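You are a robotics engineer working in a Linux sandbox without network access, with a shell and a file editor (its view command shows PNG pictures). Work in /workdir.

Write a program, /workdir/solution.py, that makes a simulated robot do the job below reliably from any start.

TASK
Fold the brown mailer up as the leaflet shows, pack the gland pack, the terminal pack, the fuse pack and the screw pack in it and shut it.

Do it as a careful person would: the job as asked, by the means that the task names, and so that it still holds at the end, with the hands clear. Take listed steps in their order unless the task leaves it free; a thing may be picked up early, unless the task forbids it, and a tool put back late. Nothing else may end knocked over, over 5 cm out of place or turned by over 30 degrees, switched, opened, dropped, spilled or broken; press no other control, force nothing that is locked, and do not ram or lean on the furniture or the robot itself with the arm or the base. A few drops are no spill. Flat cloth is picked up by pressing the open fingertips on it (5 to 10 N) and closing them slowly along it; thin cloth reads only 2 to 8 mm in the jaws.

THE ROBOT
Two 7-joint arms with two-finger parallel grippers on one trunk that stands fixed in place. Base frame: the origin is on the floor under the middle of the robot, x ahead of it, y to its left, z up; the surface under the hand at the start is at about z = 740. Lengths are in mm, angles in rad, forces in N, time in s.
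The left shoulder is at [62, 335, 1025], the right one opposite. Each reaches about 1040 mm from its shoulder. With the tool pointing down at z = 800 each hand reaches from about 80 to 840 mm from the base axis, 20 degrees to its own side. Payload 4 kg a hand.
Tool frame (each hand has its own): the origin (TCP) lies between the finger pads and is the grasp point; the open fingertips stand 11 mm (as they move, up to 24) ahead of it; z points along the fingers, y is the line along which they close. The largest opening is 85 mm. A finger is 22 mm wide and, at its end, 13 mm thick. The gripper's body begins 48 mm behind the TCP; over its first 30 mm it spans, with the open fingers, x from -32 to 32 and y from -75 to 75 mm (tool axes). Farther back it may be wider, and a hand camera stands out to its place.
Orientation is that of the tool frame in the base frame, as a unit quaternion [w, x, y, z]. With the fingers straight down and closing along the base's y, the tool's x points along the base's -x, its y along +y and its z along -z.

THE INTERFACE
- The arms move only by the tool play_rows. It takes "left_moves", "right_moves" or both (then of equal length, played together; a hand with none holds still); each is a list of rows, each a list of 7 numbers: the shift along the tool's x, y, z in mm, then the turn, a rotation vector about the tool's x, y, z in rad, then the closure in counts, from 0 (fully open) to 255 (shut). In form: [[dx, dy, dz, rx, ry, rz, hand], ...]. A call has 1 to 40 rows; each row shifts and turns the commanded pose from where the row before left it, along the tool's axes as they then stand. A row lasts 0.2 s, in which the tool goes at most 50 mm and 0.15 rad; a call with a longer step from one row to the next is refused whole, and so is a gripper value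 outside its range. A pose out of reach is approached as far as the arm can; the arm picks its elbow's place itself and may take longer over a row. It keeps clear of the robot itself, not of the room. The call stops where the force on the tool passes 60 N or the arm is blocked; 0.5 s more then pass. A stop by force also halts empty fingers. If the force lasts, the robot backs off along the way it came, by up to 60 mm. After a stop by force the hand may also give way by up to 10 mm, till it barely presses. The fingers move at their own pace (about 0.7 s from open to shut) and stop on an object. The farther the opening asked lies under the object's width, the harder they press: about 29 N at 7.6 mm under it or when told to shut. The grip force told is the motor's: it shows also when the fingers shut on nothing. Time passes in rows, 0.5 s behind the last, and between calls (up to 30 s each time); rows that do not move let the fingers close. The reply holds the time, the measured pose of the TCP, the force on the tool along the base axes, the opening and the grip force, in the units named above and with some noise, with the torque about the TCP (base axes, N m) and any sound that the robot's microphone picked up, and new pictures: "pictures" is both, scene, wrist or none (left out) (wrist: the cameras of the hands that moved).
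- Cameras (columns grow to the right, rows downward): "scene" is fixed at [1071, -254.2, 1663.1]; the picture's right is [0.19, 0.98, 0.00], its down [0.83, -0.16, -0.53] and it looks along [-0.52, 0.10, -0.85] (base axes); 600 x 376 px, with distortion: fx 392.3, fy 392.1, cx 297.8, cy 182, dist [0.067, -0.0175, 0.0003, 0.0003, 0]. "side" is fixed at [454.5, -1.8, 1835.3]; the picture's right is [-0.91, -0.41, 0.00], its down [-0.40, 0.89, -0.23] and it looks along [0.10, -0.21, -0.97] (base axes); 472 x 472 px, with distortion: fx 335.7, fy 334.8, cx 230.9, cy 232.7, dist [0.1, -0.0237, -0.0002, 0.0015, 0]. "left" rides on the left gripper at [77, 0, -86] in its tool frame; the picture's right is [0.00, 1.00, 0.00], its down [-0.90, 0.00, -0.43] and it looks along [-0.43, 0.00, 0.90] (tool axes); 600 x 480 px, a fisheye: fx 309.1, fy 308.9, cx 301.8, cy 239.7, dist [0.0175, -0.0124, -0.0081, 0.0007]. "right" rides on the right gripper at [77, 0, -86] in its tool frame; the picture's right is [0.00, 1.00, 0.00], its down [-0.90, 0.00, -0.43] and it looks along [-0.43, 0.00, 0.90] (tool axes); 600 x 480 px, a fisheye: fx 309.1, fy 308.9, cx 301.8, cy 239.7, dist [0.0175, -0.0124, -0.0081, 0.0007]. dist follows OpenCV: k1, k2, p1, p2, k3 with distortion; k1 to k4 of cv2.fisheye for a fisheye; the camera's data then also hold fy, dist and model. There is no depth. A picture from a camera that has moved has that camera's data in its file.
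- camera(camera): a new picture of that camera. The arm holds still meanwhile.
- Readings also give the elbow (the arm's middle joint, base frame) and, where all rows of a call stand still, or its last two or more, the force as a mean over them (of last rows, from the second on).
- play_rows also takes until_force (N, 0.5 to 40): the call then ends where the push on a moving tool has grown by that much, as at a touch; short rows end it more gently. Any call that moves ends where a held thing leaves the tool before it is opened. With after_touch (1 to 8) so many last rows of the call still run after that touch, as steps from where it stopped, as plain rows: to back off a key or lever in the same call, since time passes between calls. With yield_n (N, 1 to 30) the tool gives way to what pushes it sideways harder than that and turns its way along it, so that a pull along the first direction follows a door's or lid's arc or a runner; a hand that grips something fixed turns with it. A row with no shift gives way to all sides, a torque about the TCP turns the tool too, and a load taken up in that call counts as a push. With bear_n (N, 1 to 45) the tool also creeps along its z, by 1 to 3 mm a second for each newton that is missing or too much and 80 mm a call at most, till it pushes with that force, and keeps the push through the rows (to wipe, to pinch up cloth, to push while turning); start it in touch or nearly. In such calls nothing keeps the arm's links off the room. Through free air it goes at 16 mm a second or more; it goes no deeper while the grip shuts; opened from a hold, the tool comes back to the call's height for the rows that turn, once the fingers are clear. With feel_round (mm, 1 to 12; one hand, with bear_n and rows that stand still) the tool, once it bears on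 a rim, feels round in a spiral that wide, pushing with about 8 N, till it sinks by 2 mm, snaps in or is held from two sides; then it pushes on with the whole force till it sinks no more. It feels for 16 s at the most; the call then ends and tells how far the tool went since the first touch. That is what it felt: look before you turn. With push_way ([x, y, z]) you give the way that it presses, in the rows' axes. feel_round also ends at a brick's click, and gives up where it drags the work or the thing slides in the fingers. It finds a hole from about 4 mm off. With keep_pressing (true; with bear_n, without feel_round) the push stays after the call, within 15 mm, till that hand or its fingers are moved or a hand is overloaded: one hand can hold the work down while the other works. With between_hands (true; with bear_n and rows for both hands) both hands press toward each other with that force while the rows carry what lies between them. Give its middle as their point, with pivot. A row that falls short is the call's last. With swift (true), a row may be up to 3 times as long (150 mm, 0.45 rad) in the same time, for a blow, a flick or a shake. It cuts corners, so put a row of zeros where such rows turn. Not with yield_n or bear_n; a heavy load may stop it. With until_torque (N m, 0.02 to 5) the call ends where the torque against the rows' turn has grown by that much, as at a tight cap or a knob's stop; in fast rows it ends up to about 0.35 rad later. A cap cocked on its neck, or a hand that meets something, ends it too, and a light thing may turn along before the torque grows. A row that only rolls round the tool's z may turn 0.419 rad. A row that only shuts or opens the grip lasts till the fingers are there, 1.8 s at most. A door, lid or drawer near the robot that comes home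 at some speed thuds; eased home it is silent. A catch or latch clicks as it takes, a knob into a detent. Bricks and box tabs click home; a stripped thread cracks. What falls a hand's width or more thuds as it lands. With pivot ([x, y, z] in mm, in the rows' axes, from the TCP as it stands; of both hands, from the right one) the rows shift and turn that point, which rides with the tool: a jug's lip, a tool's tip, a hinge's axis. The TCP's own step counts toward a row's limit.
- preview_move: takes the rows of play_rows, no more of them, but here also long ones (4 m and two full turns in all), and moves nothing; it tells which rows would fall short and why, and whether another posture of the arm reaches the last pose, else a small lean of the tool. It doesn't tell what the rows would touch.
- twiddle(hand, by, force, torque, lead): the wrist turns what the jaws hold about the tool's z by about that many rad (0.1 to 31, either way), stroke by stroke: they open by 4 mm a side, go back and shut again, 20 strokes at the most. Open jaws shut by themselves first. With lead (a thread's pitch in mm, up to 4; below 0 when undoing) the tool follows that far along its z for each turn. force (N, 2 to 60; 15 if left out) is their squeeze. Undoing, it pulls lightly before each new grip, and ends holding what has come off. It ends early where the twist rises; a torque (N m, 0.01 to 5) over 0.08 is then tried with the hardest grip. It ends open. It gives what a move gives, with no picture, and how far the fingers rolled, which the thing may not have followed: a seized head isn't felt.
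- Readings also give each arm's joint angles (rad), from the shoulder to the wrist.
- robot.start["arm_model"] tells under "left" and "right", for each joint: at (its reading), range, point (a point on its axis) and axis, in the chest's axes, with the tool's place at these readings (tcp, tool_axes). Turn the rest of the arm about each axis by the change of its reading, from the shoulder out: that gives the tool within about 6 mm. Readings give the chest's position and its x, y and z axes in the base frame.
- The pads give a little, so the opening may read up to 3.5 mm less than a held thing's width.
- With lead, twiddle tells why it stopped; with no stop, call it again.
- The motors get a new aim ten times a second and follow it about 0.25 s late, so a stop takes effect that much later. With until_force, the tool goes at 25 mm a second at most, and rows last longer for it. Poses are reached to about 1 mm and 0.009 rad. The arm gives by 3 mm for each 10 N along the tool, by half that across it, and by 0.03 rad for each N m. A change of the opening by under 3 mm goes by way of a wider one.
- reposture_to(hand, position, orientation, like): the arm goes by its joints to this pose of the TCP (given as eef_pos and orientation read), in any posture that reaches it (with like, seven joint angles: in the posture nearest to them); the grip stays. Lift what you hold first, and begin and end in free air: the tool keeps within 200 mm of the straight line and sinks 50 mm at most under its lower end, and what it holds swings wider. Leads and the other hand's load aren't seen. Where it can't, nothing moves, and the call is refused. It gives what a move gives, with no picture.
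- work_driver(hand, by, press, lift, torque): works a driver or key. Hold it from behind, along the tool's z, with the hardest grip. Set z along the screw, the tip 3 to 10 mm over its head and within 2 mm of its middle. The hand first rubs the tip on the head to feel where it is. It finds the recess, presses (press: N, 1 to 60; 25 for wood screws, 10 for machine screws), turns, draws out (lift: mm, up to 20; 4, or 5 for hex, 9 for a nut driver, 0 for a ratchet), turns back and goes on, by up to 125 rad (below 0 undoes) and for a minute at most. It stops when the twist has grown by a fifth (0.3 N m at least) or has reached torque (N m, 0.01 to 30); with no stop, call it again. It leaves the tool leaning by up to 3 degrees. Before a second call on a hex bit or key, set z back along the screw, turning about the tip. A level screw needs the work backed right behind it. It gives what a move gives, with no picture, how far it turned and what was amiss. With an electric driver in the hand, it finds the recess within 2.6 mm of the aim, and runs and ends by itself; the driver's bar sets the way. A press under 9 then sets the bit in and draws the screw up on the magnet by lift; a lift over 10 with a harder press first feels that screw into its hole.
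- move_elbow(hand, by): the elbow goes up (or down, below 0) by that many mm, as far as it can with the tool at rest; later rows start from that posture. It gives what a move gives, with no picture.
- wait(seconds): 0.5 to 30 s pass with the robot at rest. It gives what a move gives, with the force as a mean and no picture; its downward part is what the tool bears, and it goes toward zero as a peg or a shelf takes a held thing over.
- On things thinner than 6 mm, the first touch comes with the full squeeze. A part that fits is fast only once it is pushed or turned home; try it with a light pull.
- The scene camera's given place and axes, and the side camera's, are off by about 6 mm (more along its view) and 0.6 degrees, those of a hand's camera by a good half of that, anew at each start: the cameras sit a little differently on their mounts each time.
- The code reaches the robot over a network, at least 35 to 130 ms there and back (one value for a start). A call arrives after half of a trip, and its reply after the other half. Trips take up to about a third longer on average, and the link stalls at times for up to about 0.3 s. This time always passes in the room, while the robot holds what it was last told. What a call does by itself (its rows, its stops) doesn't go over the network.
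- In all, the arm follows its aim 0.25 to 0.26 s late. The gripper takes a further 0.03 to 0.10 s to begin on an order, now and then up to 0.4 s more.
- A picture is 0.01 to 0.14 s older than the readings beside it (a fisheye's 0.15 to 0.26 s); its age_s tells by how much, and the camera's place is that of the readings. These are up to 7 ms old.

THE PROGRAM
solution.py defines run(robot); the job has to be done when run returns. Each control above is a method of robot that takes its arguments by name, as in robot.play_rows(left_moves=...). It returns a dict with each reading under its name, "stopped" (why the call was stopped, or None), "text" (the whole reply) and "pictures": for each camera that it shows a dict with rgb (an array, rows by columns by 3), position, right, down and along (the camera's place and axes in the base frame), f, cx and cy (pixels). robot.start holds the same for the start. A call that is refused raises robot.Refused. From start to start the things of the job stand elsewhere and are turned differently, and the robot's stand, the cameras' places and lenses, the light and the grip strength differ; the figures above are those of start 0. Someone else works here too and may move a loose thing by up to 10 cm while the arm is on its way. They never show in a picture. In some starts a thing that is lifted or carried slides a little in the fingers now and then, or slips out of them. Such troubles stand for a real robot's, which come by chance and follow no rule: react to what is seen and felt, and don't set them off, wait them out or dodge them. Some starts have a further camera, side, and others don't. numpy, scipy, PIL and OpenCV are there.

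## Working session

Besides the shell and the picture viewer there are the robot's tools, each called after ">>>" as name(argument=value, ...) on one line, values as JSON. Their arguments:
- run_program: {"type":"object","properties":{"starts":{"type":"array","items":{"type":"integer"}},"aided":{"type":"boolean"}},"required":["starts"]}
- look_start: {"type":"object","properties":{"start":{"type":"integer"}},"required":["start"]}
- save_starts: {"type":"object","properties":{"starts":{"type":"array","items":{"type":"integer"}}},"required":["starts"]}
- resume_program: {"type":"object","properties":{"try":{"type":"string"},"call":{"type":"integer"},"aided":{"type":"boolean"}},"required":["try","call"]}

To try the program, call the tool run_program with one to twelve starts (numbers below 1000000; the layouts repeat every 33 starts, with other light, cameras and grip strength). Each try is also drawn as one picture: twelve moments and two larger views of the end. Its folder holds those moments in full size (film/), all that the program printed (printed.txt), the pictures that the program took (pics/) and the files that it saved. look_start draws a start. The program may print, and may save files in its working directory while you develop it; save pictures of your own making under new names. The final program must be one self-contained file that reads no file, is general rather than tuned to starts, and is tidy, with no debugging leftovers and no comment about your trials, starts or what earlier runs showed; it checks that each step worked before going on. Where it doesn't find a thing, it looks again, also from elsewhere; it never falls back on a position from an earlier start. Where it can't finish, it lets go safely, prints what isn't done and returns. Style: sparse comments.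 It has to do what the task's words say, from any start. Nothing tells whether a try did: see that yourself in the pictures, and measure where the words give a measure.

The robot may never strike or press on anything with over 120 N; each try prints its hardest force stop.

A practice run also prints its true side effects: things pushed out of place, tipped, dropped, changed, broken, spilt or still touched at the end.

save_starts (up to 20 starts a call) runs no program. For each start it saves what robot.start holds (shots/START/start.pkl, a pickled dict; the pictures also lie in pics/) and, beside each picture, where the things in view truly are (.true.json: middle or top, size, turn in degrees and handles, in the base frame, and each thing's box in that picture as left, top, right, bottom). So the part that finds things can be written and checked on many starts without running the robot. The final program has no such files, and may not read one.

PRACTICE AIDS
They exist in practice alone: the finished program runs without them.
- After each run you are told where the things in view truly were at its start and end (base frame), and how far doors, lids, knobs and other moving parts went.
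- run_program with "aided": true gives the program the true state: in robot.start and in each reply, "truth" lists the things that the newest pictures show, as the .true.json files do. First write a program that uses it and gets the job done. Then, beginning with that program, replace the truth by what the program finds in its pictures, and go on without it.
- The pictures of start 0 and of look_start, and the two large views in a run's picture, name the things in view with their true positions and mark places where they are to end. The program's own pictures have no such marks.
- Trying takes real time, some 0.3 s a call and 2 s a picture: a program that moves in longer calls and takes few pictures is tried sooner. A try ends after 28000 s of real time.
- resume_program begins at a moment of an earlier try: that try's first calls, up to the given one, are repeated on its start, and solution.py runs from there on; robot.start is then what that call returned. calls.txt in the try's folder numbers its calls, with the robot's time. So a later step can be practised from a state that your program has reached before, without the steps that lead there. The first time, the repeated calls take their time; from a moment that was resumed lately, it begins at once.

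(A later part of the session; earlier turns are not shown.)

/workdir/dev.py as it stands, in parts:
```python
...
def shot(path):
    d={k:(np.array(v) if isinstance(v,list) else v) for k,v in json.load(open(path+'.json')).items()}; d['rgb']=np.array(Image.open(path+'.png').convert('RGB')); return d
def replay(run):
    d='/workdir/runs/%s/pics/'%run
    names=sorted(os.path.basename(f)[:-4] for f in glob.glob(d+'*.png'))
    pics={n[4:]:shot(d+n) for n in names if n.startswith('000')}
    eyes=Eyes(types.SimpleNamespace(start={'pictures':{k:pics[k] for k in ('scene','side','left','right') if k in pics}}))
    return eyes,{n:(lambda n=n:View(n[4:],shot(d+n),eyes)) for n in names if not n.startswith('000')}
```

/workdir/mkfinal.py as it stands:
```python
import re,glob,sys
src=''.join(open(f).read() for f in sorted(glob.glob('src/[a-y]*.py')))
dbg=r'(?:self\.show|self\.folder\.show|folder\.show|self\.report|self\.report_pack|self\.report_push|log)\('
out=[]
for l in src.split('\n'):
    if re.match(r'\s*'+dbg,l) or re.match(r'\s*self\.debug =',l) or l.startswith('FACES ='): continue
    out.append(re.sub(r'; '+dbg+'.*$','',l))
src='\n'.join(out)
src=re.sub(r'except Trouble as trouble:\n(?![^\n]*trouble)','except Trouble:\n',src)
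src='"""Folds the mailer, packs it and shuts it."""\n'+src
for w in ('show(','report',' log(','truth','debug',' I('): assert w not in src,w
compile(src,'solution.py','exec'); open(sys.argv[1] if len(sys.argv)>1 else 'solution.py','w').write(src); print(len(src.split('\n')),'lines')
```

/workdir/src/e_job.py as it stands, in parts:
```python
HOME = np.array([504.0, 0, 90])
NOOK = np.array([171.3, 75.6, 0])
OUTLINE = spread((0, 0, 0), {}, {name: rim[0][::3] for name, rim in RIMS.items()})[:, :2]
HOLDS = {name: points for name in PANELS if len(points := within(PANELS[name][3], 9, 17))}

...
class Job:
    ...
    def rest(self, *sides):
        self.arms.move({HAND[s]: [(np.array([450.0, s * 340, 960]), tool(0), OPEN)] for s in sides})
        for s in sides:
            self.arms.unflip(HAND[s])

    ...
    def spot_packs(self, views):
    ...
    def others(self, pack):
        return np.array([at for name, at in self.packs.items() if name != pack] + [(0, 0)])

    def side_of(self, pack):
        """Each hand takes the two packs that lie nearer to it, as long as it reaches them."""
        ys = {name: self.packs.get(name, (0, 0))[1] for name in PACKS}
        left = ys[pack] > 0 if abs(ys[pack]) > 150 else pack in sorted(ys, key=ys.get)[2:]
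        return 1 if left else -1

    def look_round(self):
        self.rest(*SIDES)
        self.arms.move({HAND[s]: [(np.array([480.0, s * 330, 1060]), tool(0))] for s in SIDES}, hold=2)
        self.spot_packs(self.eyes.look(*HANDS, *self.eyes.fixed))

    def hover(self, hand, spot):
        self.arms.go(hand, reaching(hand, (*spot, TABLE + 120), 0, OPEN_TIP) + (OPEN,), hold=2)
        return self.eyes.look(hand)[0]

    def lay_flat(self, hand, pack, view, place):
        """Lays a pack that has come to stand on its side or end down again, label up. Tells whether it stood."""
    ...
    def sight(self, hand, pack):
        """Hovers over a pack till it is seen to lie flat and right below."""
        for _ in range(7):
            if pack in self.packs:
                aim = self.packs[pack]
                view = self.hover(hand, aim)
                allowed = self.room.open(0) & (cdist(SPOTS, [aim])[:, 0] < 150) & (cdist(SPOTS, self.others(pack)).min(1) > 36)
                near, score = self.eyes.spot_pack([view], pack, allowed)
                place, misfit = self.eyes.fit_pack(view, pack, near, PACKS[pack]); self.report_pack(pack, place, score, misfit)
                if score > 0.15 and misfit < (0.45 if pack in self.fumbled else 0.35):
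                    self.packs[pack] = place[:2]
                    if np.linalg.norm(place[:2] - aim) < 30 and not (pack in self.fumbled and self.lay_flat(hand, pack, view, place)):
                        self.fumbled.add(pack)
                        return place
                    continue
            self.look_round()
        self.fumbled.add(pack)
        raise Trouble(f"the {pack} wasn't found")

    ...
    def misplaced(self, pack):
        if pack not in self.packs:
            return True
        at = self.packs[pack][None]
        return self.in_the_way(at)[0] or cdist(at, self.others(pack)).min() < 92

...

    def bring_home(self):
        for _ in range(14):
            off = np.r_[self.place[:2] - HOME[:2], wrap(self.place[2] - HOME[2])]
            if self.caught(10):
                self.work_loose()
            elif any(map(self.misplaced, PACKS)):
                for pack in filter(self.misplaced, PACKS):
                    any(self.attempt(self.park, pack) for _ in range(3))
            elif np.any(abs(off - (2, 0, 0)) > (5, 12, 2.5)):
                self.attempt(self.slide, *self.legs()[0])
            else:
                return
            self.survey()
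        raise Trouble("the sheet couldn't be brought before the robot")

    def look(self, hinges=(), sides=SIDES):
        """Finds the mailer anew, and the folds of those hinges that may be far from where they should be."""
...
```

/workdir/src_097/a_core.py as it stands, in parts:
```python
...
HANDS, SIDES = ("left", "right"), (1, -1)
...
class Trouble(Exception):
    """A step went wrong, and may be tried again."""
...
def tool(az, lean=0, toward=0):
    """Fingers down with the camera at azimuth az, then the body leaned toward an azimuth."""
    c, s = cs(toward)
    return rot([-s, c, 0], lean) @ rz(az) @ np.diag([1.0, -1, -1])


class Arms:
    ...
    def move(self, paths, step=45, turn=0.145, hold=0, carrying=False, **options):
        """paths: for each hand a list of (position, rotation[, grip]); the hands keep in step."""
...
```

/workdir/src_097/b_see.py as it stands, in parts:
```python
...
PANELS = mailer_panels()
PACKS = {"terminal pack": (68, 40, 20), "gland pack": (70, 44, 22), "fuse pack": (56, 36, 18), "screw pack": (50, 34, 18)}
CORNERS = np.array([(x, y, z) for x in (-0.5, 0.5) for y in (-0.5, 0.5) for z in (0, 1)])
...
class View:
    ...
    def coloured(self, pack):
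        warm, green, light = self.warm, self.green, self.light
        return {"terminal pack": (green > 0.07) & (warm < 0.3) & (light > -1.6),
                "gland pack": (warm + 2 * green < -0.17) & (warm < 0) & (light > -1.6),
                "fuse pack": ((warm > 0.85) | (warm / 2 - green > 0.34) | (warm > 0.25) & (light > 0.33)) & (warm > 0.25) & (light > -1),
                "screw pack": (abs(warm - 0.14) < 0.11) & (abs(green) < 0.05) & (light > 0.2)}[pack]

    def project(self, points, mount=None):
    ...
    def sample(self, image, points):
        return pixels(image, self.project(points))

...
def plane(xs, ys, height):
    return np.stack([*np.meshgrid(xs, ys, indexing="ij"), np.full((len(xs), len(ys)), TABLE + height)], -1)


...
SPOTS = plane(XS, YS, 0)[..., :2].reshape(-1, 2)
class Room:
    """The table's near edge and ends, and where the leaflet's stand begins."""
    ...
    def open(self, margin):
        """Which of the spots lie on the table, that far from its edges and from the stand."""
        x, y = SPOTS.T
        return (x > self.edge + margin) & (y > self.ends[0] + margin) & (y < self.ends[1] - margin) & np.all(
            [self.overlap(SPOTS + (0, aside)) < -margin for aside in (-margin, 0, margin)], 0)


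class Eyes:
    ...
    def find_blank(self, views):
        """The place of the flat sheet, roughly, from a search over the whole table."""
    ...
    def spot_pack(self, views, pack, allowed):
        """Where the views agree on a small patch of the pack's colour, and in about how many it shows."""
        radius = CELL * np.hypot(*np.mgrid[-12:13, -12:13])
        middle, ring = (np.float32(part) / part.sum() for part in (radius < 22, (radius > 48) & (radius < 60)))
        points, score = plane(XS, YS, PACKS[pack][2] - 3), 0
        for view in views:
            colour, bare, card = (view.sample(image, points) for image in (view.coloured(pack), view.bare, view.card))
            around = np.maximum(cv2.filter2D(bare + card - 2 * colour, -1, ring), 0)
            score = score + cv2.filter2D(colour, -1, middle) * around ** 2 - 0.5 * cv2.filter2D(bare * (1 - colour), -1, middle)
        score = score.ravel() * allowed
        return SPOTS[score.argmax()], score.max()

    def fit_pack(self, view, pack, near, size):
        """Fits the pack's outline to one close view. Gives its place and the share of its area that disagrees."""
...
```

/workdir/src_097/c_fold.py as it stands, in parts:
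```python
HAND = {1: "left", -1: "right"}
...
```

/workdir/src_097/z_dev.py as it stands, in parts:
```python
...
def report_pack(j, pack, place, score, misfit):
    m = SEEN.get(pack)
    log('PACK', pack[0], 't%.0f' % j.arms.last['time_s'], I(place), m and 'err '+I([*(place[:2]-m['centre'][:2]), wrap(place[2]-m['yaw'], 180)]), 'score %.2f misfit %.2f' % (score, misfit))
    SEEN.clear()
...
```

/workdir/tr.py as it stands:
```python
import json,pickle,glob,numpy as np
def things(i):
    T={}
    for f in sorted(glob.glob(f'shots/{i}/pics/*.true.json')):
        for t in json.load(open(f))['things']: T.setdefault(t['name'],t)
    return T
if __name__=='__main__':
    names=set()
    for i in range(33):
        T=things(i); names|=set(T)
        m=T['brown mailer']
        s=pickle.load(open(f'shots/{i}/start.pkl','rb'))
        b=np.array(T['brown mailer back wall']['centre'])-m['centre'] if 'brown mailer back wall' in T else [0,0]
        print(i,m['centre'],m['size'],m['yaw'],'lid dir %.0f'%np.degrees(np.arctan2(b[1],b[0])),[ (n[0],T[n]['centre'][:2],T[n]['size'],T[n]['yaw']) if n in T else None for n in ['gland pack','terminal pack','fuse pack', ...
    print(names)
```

```bash
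cd /workdir; cat src/d_pack.py
```

```text
SHOULDER = {"left": (62, 335, 1025), "right": (62, -335, 1025)}
BITE = 11


def reaching(hand, point, az, ahead):
    """The fingertips on a point and pointing down, or leaned toward the shoulder where it is far."""
    back = SHOULDER[hand] - np.add(point, (0, 0, 310))
    lean = max(0, np.linalg.norm(back) - 695) / 5.2
    R = tool(az, lean, np.degrees(np.arctan2(back[1], back[0])))
    return np.add(point, (0, 0, 10 * cs(lean)[1])) - ahead * R[:, 2], R


def feel_height(arms, hand, x, y, yaw, lowest):
    def at(height):
        return reaching(hand, (x, y, TABLE + height), wrap(yaw + 90, 180), TIP) + (SHUT,)

    arms.go(hand, at(85), hold=2)
    with suppress(Trouble):
        arms.go(hand, at(lowest), step=5, until_force=4)
    p, R = arms.pose(hand)
    arms.go(hand, at(100))
    return (p + TIP * R[:, 2])[2] - TABLE


def tip_over(arms, hand, x, y, facing, size):
    """Takes a standing pack by its ends and tips it backward, so that the side that faces this way comes up."""
    (width, thickness, height), way, az = size, rz(facing)[:, 0], wrap(facing, 180)
    foot, axis = (x, y, TABLE) - way * thickness / 2, -rz(facing)[:, 1]
    R = rot(axis, -25) @ tool(az, np.interp(np.hypot(*(SHOULDER[hand][:2] - foot[:2])), (300, 640), (-12, 25)), az + 180)

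    def at(deg=0, back=0):
        turn = rot(axis, deg)
        return foot + (0, 0, deg / 25) + turn @ (way * thickness / 2 + (0, 0, height - 15) - (tip(width) + back) * R[:, 2]), turn @ R

    arms.go(hand, at(0, 70) + (OPEN,))
    arms.go(hand, at(), step=10, until_force=9)
    arms.go(hand, at() + (SHUT,), hold=3)
    arms.go(hand, *[at(deg) for deg in range(10, 51, 10)])
    arms.go(hand, at(50) + (OPEN,), hold=4)
    arms.go(hand, at(50, 80))


class Grip:
    """A way to hold a pack: by its ends or across, and how far off its middle."""

    def __init__(self, hand, pack, across=False, off=0):
        self.hand, self.pack, self.across, self.off = hand, pack, across, off
        self.width, self.height = PACKS[pack][across], PACKS[pack][2]

    def azimuth(self, yaw):
        return wrap(yaw + (0 if self.across else 90), 180)

    def at(self, x, y, az, lift=0):
        """The pose that has the pack's underside that high over the table."""
        return reaching(self.hand, (x, y, TABLE + self.height - BITE + lift) + rz(az)[:, 0] * self.off, az, tip(self.width))

    def check(self, arms):
        if not self.width - 6 < arms.opening(self.hand) < self.width + 2.5:
            raise Trouble(f"the {self.pack} isn't held as it should be")

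    def pick(self, arms, x, y, yaw, lift):
        hand, az = self.hand, self.azimuth(yaw)
        arms.go(hand, self.at(x, y, az, 55) + (counts(min(85, self.width + 30)),), turn=0.149)
        arms.go(hand, self.at(x, y, az, 22))
        arms.go(hand, self.at(x, y, az), step=8, until_force=9)
        arms.go(hand, self.at(x, y, az) + (SHUT,), hold=3)
        self.check(arms)
        arms.go(hand, self.at(x, y, az, lift), carrying=True)

    def put(self, arms, x, y):
        arms.go(self.hand, self.at(x, y, 0, 35), self.at(x, y, 0, 12), carrying=True)
        self.check(arms)
        arms.go(self.hand, self.at(x, y, 0), step=6, hold=1, carrying=True)
        arms.go(self.hand, self.at(x, y, 0) + (counts(self.width + 12),), hold=3)
        arms.go(self.hand, self.at(x, y, 0, 100))

    def stow(self, folder, side, u, v):
        """Sets the pack in the mailer, tipped so that the hand clears the side wall."""
        arms, Q = folder.arms, rz(folder.yaw)
        foot = folder.centre + Q @ (side * (u - self.width / 2), v, 0)
        turn = rot(-side * Q[:, 1], np.degrees((18.5 + BITE - self.height) / (self.width + 32)))
        p, R = self.at(*(folder.centre + Q @ (side * u, v, 0))[:2], folder.yaw + FRONT)

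        def at(out, forward, lift):
            return foot + turn @ (p - foot) + Q @ (side * out, -forward, lift), turn @ R

        arms.go(self.hand, at(150, 25 + v, 80), at(40, 25 + v, 80), at(0, 0, 70), carrying=True)
        self.check(arms)
        arms.go(self.hand, at(0, 0, 50), carrying=True)
        arms.go(self.hand, at(0, 0, 3), step=5, hold=1, carrying=True, until_force=12); folder.show("set")
        arms.go(self.hand, at(0, 0, 3) + (counts(self.width + 5),), hold=3)
        arms.go(self.hand, at(0, 0, 70), at(60, 40 + v, 90), at(190, 50 + v, 100))
```

```bash
cd /workdir; cat > t25.py <<'EOF'
from dev import *
import sys
run='098_start1010'
eyes,V=replay(run)
names=['008_left','009_right','013_left','014_right','015_scene','016_side']
views=[V[n]() for n in names]
place=eyes.find_blank(views); room=Room(views,place)
print(place,room.edge,room.ends,room.stand, eyes.table)
allowed=room.open(15)
for pack in PACKS:
    near,score=eyes.spot_pack(views,pack,allowed); print(pack,near,score)
    allowed = allowed & (cdist(SPOTS, [near])[:, 0] > 40)
for v,n in zip(views,names):
    p=np.array([[[636,-440,758.]]]); 
    g=plane(np.arange(621,652,5),np.arange(-455,-424,5),18)
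    print(n,v.project(p).ravel().round(), [np.median(v.sample(im,g)).round(2) for im in (v.warm,v.green,v.light)], v.sample(v.coloured('screw pack'),g).mean().round(2))
ims=[cv2.resize(v.shot['rgb'],(600,480)) for v in views]
Image.fromarray(np.vstack([np.hstack(ims[:3]),np.hstack(ims[3:])])).save('v/a.png')
EOF
python3 t25.py
```

```text
[440. -36. 292.] 250 [-695  600] 745 {'scene': array([118.13, 129.61, 131.94], dtype=float32), 'side': array([103.66, 114.66, 118.65], dtype=float32), 'left': array([107.75, 118.86, 121.39], dtype=float32), 'right': array([111.6 , 124.58, 128.37], dtype=float32)}
terminal pack [ 400. -295.] 3.56374
gland pack [510. 200.] 2.1866677
fuse pack [315. 365.] 2.0137706
screw pack [ 645. -435.] 0.3886962
008_left [ 231. -140.] [np.float32(0.0), np.float32(0.0), np.float32(0.0)] 0.0
009_right [433. 323.] [np.float32(0.24), np.float32(-0.01), np.float32(-1.51)] 0.0
013_left [399. 445.] [np.float32(0.09), np.float32(-0.03), np.float32(-1.76)] 0.0
014_right [163. -22.] [np.float32(0.0), np.float32(0.0), np.float32(0.0)] 0.0
015_scene [271.  52.] [np.float32(0.13), np.float32(-0.02), np.float32(0.53)] 0.95
016_side [399. 193.] [np.float32(0.12), np.float32(-0.03), np.float32(0.32)] 0.67
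```

View /workdir/v/a.png

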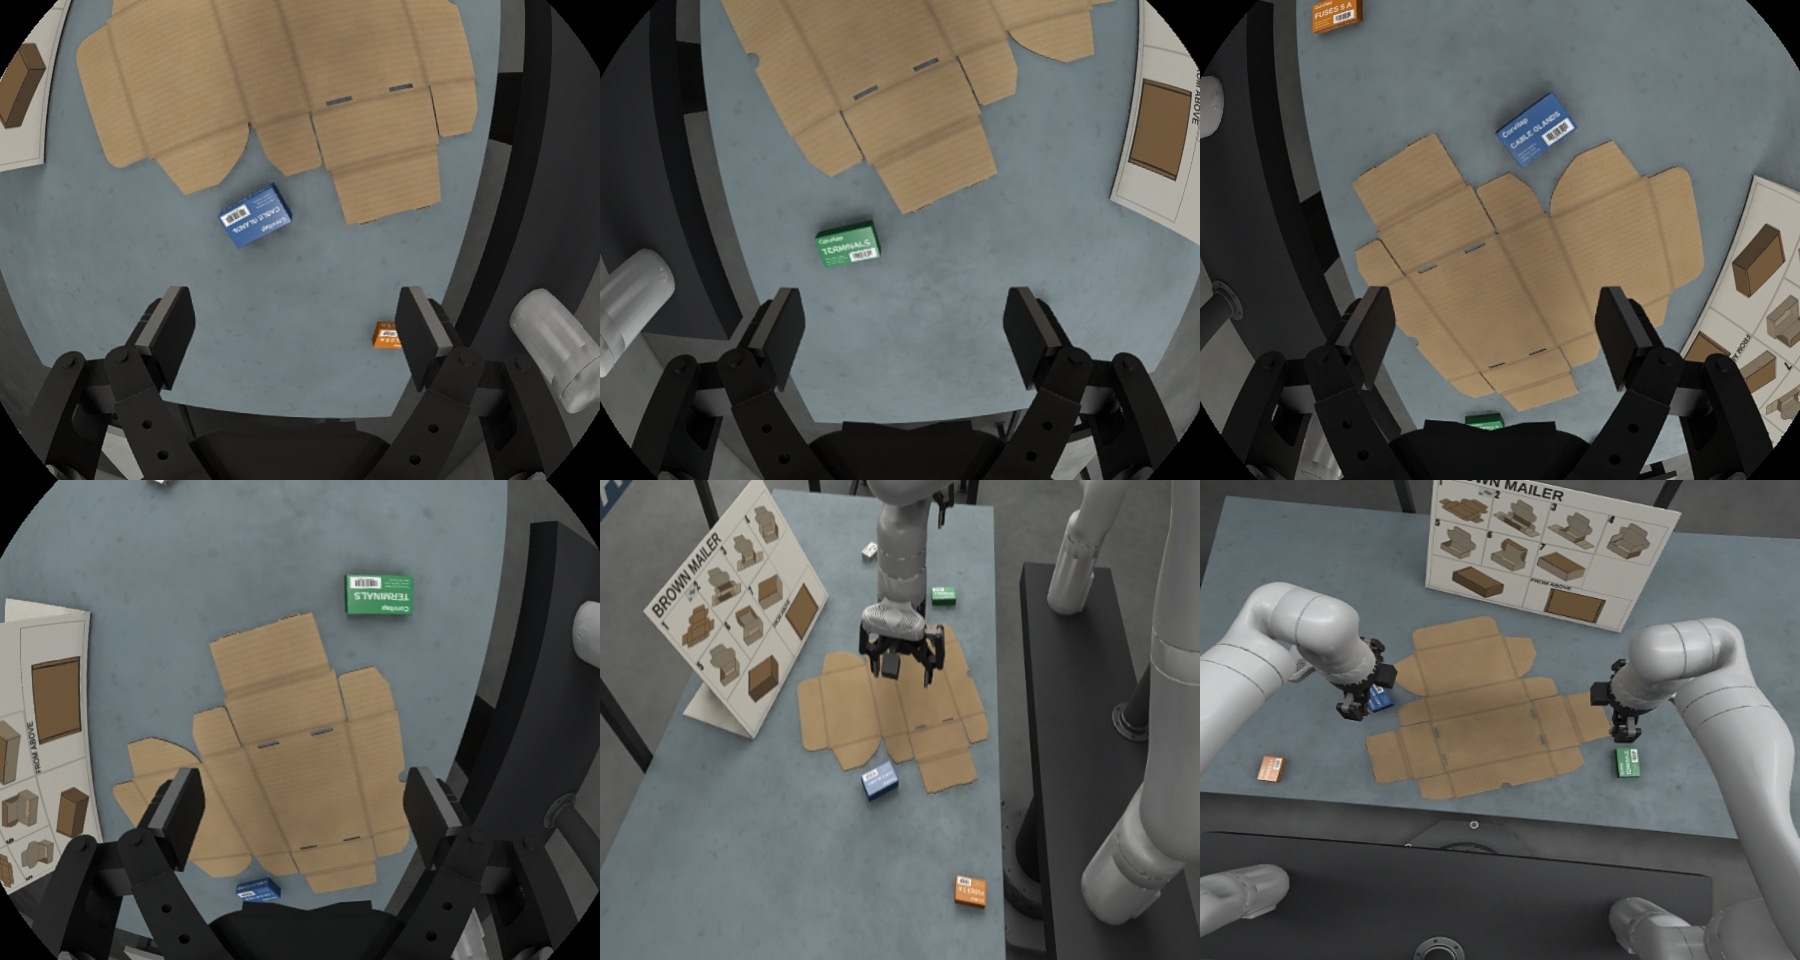

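```bash
cd /workdir; cat > t26.py <<'EOF'
from dev import *
import sys
run='098_start1010'
d='/workdir/runs/%s/pics/'%run
names=sorted((os.path.basename(f)[:-4] for f in glob.glob(d+'*.png')),key=lambda n:int(n.split('_')[0]))
names=[n for n in names if 19<int(n.split('_')[0])<135 and n.endswith(('right','left'))]
print(names)
ims=[]
for n in names[:20]:
    im=cv2.resize(np.array(Image.open(d+n+'.png').convert('RGB')),(360,288)); cv2.putText(im,n,(5,20),0,.6,(255,255,0),2); ims.append(im)
while len(ims)%5: ims.append(ims[0]*0)
Image.fromarray(np.vstack([np.hstack(ims[i:i+5]) for i in range(0,len(ims),5)])).save('v/a.png')
EOF
python3 t26.py
```

```text
['020_right', '031_right', '033_right', '055_right', '058_left', '059_right', '063_right', '070_right', '072_right', '083_right', '085_right', '091_right', '094_right', '105_right', '119_left', '134_left']
```

View /workdir/v/a.png

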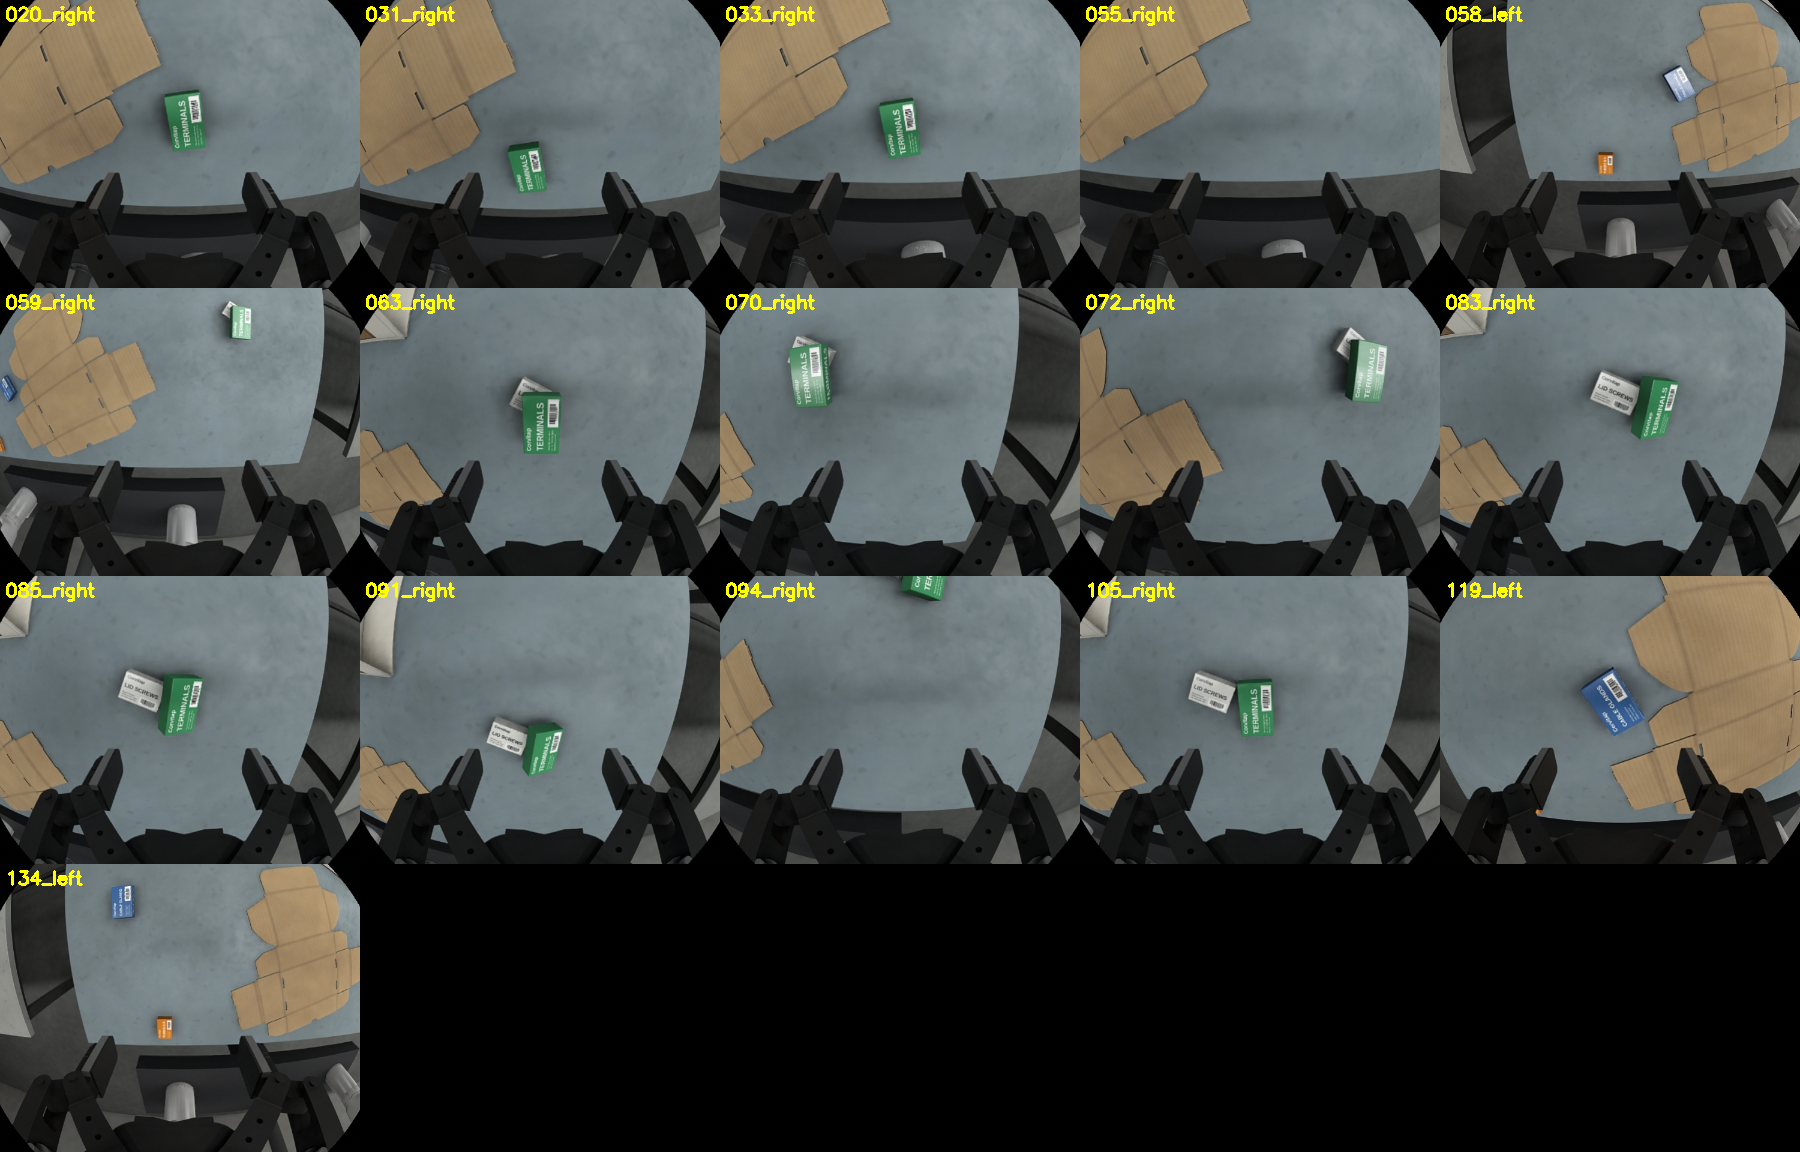

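```bash
cd /workdir; cat > ends.py <<'EOF'
import sys,glob,cv2,numpy as np
from PIL import Image
ims=[]
for d in sorted(glob.glob('/workdir/runs/%s_start*'%sys.argv[1])):
    im=np.array(Image.open(d+'/film.png').convert('RGB'))
    fs=sorted(glob.glob(d+'/film/*'))
    a=cv2.resize(np.array(Image.open(fs[-1]).convert('RGB')),(450,282)); cv2.putText(a,d[-4:],(5,20),0,.7,(255,255,0),2); ims.append(a)
while len(ims)%4: ims.append(ims[0]*0)
Image.fromarray(np.vstack([np.hstack(ims[i:i+4]) for i in range(0,len(ims),4)])).save('/workdir/v/a.png')
EOF
ls runs/098_start1007/film; python3 ends.py 098
```

```text
00_0s.png
01_37s.png
02_94s.png
03_153s.png
04_225s.png
05_315s.png
06_411s.png
07_493s.png
08_600s.png
09_712s.png
10_808s.png
11_966s.png
```

View /workdir/v/a.png

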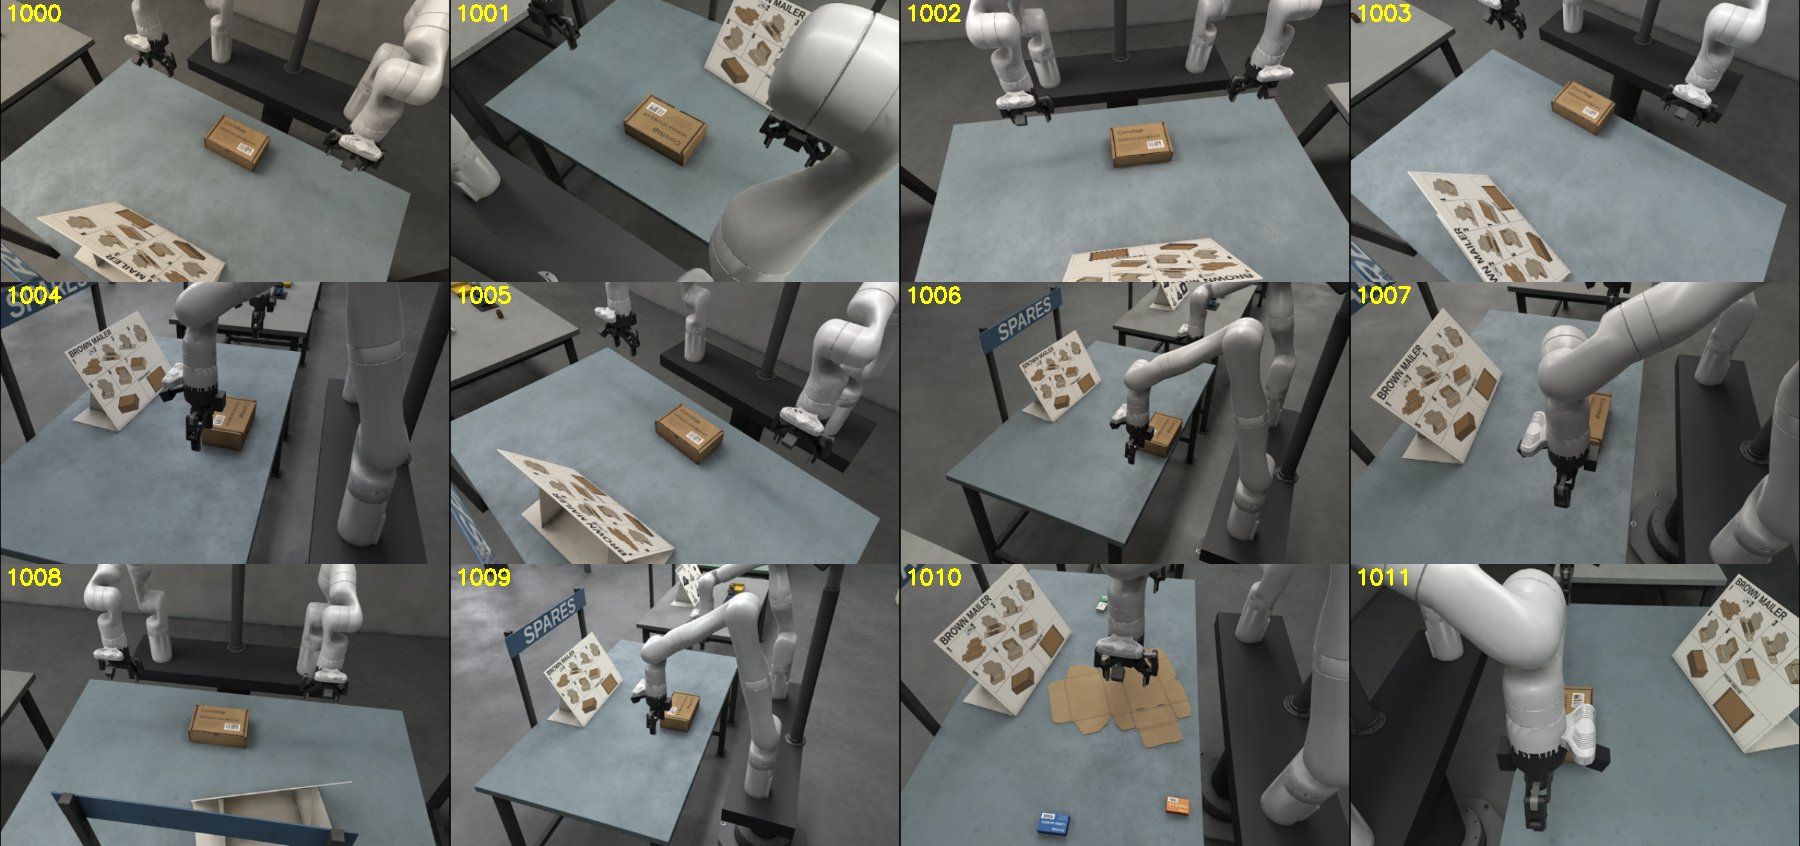

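View /workdir/runs/098_start1007/film.png

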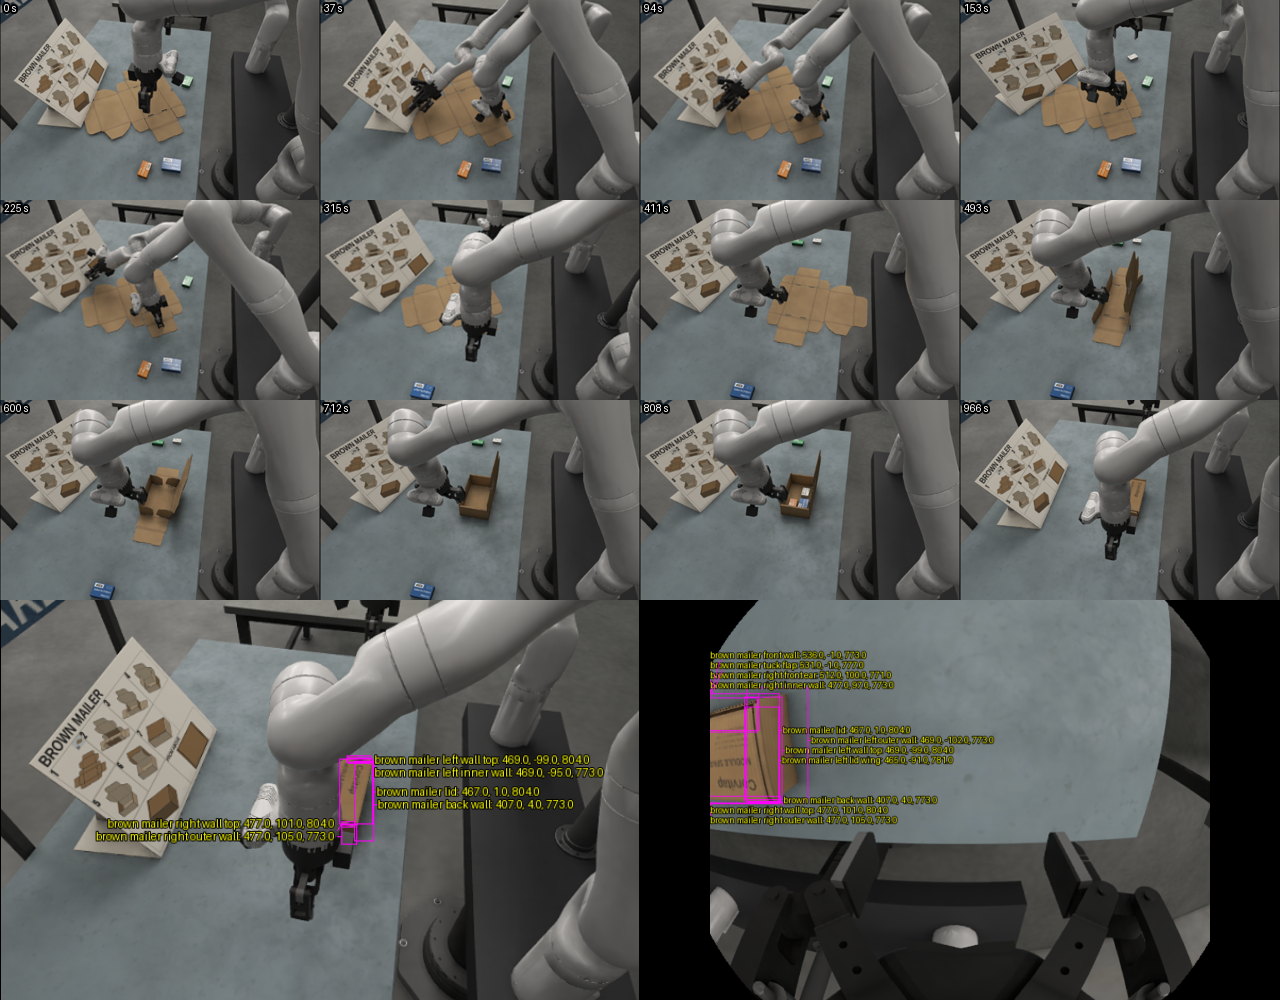

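```bash
cd /workdir; cp -r src src_098; cat > t27.py <<'EOF'
from dev import *
import sys,re
from multiprocessing import Pool
def one(run):
    eyes,V=replay(run)
    names=sorted(V,key=lambda n:int(n.split('_')[0]))
    first=[]
    for n in names:
        first.append(n)
        if len(first)==4+len(eyes.fixed): break
    views=[V[n]() for n in first]
    place=eyes.find_blank(views); room=Room(views,place)
    out=run[-4:]+' '+str(len(eyes.fixed))
    for label,vs in (('survey',views),('+first',views+eyes.first)):
        allowed=room.open(15); out+=' |'+label
        for pack in PACKS:
            near,score=eyes.spot_pack(vs,pack,allowed)
            allowed = allowed & (cdist(SPOTS, [near])[:, 0] > 40)
            n2,s2=eyes.spot_pack(vs,pack,allowed& (cdist(SPOTS, [near])[:, 0] > 70))
            out+=' %s %.2f/%.2f'%(pack[0],score,s2)
    return out
runs=[os.path.basename(d) for d in sorted(glob.glob('runs/098_start*'))]
for o in Pool(4).map(one,runs): print(o)
EOF
time python3 t27.py; nproc
```

```text
1000 2 |survey t 3.12/0.00 g 3.12/0.00 f 3.03/0.00 s 1.57/0.00 |+first t 5.78/0.00 g 5.35/0.00 f 5.62/0.00 s 3.03/0.00
1001 2 |survey t 1.61/0.00 g 1.73/0.00 f 2.18/0.00 s 1.50/0.02 |+first t 4.34/0.00 g 3.44/0.00 f 3.60/0.00 s 2.24/0.02
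1002 2 |survey t 2.08/0.00 g 2.53/0.00 f 2.21/0.00 s 2.33/0.00 |+first t 4.54/0.00 g 4.63/0.00 f 4.68/0.00 s 4.66/0.02
1003 2 |survey t 1.47/0.00 g 2.81/0.00 f 2.36/0.00 s 2.29/0.00 |+first t 3.14/0.00 g 4.95/0.00 f 4.00/0.00 s 4.79/0.00
1004 2 |survey t 2.01/0.00 g 1.97/0.00 f 2.43/0.11 s 3.06/0.00 |+first t 4.05/0.00 g 4.11/0.00 f 4.96/0.11 s 5.64/0.00
1005 2 |survey t 1.99/0.00 g 2.35/0.00 f 2.49/0.00 s 1.38/0.00 |+first t 3.37/0.00 g 4.68/0.00 f 4.68/0.00 s 3.27/0.00
1006 2 |survey t 2.72/0.00 g 1.44/0.00 f 1.38/0.00 s 1.59/0.00 |+first t 5.42/0.00 g 3.47/0.00 f 2.19/0.00 s 3.09/0.00
1007 2 |survey t 2.91/0.00 g 2.49/0.00 f 2.33/0.00 s 2.04/0.05 |+first t 5.24/0.03 g 4.50/0.00 f 4.31/0.00 s 3.11/0.05
1008 2 |survey t 2.53/0.00 g 1.56/0.12 f 2.66/0.36 s 2.24/0.25 |+first t 4.04/0.00 g 3.01/0.23 f 5.09/0.36 s 3.78/0.30
1009 2 |survey t 0.92/0.00 g 2.93/0.00 f 3.01/0.00 s 3.45/0.00 |+first t 2.90/0.00 g 5.55/0.00 f 4.67/0.00 s 5.87/0.02
1010 2 |survey t 3.56/0.00 g 2.19/0.00 f 2.01/0.29 s 0.39/0.06 |+first t 6.47/0.00 g 4.62/0.00 f 3.91/0.28 s 1.22/0.06
1011 2 |survey t 3.64/0.00 g 1.56/0.00 f 1.61/0.00 s 2.37/0.00 |+first t 6.38/0.00 g 2.57/0.00 f 2.57/0.00 s 4.22/0.01
2
real	0m48.376s
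user	1m29.524s
sys	0m4.550s
```

```bash
cd /workdir; python3 - <<'EOF'
import re
p='src/e_job.py'; s=open(p).read()
s=s.replace('''NOOK = np.array([171.3, 75.6, 0])
''','''NOOK = np.array([171.3, 75.6, 0])
LOOKOUTS = np.array([(480.0, 330, 1060), (590, 470, 1020), (380, 470, 1020)])
''')
s=s.replace('''    def look_round(self):
        self.rest(*SIDES)
        self.arms.move({HAND[s]: [(np.array([480.0, s * 330, 1060]), tool(0))] for s in SIDES}, hold=2)
        self.spot_packs(self.eyes.look(*HANDS, *self.eyes.fixed))
''','''    def look_round(self, tries=0):
        self.rest(*SIDES)
        self.arms.move({HAND[s]: [(LOOKOUTS[tries % len(LOOKOUTS)] * (1, s, 1), tool(0))] for s in SIDES}, hold=2)
        self.spot_packs(self.eyes.look(*HANDS, *self.eyes.fixed))

    def find_packs(self):
        for tries in range(6):
            if len(self.packs) == len(PACKS):
                return
            self.look_round(tries)
        raise Trouble("not all the packs were found")
''')
s=s.replace('''        ys = {name: self.packs.get(name, (0, 0))[1] for name in PACKS}
''','''        ys = {name: at[1] for name, at in self.packs.items()}
''')
old=s[s.index('        for _ in range(7):\n            if pack in self.packs:'):s.index('        self.fumbled.add(pack)\n        raise Trouble(f"the {pack} wasn')]
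new='''        for tries in range(7):
            aim = self.packs[pack]
            view = self.hover(hand, aim)
            allowed = self.room.open(0) & (cdist(SPOTS, [aim])[:, 0] < 150) & (cdist(SPOTS, self.others(pack)).min(1) > 36)
            near, score = self.eyes.spot_pack([view], pack, allowed)
            place, misfit = self.eyes.fit_pack(view, pack, near, PACKS[pack]); self.report_pack(pack, place, score, misfit)
            if score < 0.15 or misfit > (0.45 if pack in self.fumbled else 0.35):
                self.look_round(tries)
                continue
            self.packs[pack] = place[:2]
            if np.linalg.norm(place[:2] - aim) < 30 and not (pack in self.fumbled and self.lay_flat(hand, pack, view, place)):
                self.fumbled.add(pack)
                return place
'''
s=s.replace(old,new)
s=s.replace('''        if pack not in self.packs:
            return True
        at = self''','''        at = self''')
s=s.replace('''    def bring_home(self):
        for _ in range(14):''','''    def bring_home(self):
        self.find_packs()
        for _ in range(14):''')
open(p,'w').write(s)
p='src/b_see.py'; s=open(p).read()
s=s.replace('''            colour, bare, card = (view.sample(image, points) for image in (view.coloured(pack), view.bare, view.card))
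            around = np.maximum(cv2.filter2D(bare + card - 2 * colour, -1, ring), 0)''','''            beside = np.any([view.bare, view.card] + [view.coloured(other) for other in PACKS if other not in (pack, "screw pack")], 0)
            colour, bare, beside = (view.sample(image, points) for image in (view.coloured(pack), view.bare, beside))
            around = np.maximum(cv2.filter2D(beside - 2 * colour, -1, ring), 0)''')
open(p,'w').write(s)
EOF
cat > t28.py <<'EOF'
from dev import *
run='098_start1010'
eyes,V=replay(run)
views=[V[n]() for n in ['008_left','009_right','013_left','014_right','015_scene','016_side']]
place=eyes.find_blank(views); room=Room(views,place)
names=sorted(V,key=lambda n:int(n.split('_')[0]))
i=names.index('134_left'); print(names[i:i+4])
for vs in (names[i:i+4],['105_right']):
  vs=[V[n]() for n in vs]
  allowed=room.open(15)
  for pack in PACKS:
    near,score=eyes.spot_pack(vs,pack,allowed); print(pack,near,round(score,2), len(vs)==1 and score>.1 and eyes.fit_pack(vs[0],pack,near,PACKS[pack]))
    if score>.6: allowed = allowed & (cdist(SPOTS, [near])[:, 0] > 40)
EOF
python3 t28.py; sed -i "s/(('survey',views),('+first',views+eyes.first))/(('survey',views),)/" t27.py; python3 t27.py
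```

```text
['134_left', '135_right', '136_scene', '137_side']
terminal pack [ 610. -475.] 0.66 False
gland pack [610. 445.] 1.67 False
fuse pack [320. 370.] 2.5 False
screw pack [ 640. -430.] 0.8 False
terminal pack [ 620. -485.] 0.65 (array([ 619.3, -486.5,    2.4]), np.float64(0.06003636564741238))
gland pack [ 735. -170.] 0.0 False
fuse pack [660. -95.] 0.0 False
screw pack [ 645. -430.] 0.69 (array([ 640.8, -434.5,   68.4]), np.float64(0.10784842060380666))
1000 2 |survey t 3.12/0.00 g 3.12/0.00 f 3.03/0.00 s 1.57/0.00
1001 2 |survey t 1.61/0.00 g 1.73/0.00 f 2.18/0.00 s 1.50/0.02
1002 2 |survey t 2.08/0.00 g 2.53/0.00 f 2.21/0.00 s 2.33/0.00
1003 2 |survey t 1.47/0.00 g 2.81/0.00 f 2.36/0.00 s 2.29/0.00
1004 2 |survey t 2.01/0.00 g 1.97/0.00 f 2.43/0.11 s 3.30/0.00
1005 2 |survey t 1.99/0.00 g 2.35/0.00 f 2.49/0.00 s 1.38/0.00
1006 2 |survey t 2.72/0.00 g 1.44/0.00 f 1.38/0.00 s 1.59/0.00
1007 2 |survey t 2.91/0.00 g 2.49/0.00 f 2.35/0.00 s 2.04/0.05
1008 2 |survey t 2.53/0.00 g 1.56/0.12 f 2.66/0.36 s 2.24/0.35
1009 2 |survey t 0.92/0.00 g 2.93/0.00 f 3.01/0.00 s 3.45/0.00
1010 2 |survey t 3.56/0.00 g 2.19/0.00 f 2.01/0.29 s 0.39/0.06
1011 2 |survey t 3.64/0.00 g 1.56/0.00 f 1.61/0.00 s 2.37/0.00
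```

```bash
cd /workdir; python3 mkfinal.py; python3 -c "import solution"; cp solution.py final_099.py; diff final_098.py solution.py
```

```text
1449 lines
403,404c403,405
<             colour, bare, card = (view.sample(image, points) for image in (view.coloured(pack), view.bare, view.card))
<             around = np.maximum(cv2.filter2D(bare + card - 2 * colour, -1, ring), 0)
---
>             beside = np.any([view.bare, view.card] + [view.coloured(other) for other in PACKS if other not in (pack, "screw pack")], 0)
>             colour, bare, beside = (view.sample(image, points) for image in (view.coloured(pack), view.bare, beside))
>             around = np.maximum(cv2.filter2D(beside - 2 * colour, -1, ring), 0)
900a902
> LOOKOUTS = np.array([(480.0, 330, 1060), (590, 470, 1020), (380, 470, 1020)])
1017c1019
<         ys = {name: self.packs.get(name, (0, 0))[1] for name in PACKS}
---
>         ys = {name: at[1] for name, at in self.packs.items()}
1021c1023
<     def look_round(self):
---
>     def look_round(self, tries=0):
1023c1025
<         self.arms.move({HAND[s]: [(np.array([480.0, s * 330, 1060]), tool(0))] for s in SIDES}, hold=2)
---
>         self.arms.move({HAND[s]: [(LOOKOUTS[tries % len(LOOKOUTS)] * (1, s, 1), tool(0))] for s in SIDES}, hold=2)
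1025a1028,1034
>     def find_packs(self):
>         for tries in range(6):
>             if len(self.packs) == len(PACKS):
>                 return
>             self.look_round(tries)
>         raise Trouble("not all the packs were found")
> 
1049,1062c1058,1070
<         for _ in range(7):
<             if pack in self.packs:
<                 aim = self.packs[pack]
<                 view = self.hover(hand, aim)
<                 allowed = self.room.open(0) & (cdist(SPOTS, [aim])[:, 0] < 150) & (cdist(SPOTS, self.others(pack)).min(1) > 36)
<                 near, score = self.eyes.spot_pack([view], pack, allowed)
<                 place, misfit = self.eyes.fit_pack(view, pack, near, PACKS[pack])
<                 if score > 0.15 and misfit < (0.45 if pack in self.fumbled else 0.35):
<                     self.packs[pack] = place[:2]
<                     if np.linalg.norm(place[:2] - aim) < 30 and not (pack in self.fumbled and self.lay_flat(hand, pack, view, place)):
<                         self.fumbled.add(pack)
<                         return place
<                     continue
<             self.look_round()
---
>         for tries in range(7):
>             aim = self.packs[pack]
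>             view = self.hover(hand, aim)
>             allowed = self.room.open(0) & (cdist(SPOTS, [aim])[:, 0] < 150) & (cdist(SPOTS, self.others(pack)).min(1) > 36)
>             near, score = self.eyes.spot_pack([view], pack, allowed)
>             place, misfit = self.eyes.fit_pack(view, pack, near, PACKS[pack])
>             if score < 0.15 or misfit > (0.45 if pack in self.fumbled else 0.35):
>                 self.look_round(tries)
>                 continue
>             self.packs[pack] = place[:2]
>             if np.linalg.norm(place[:2] - aim) < 30 and not (pack in self.fumbled and self.lay_flat(hand, pack, view, place)):
>                 self.fumbled.add(pack)
>                 return place
1110,1111d1117
<         if pack not in self.packs:
<             return True
1242a1249
>         self.find_packs()
```

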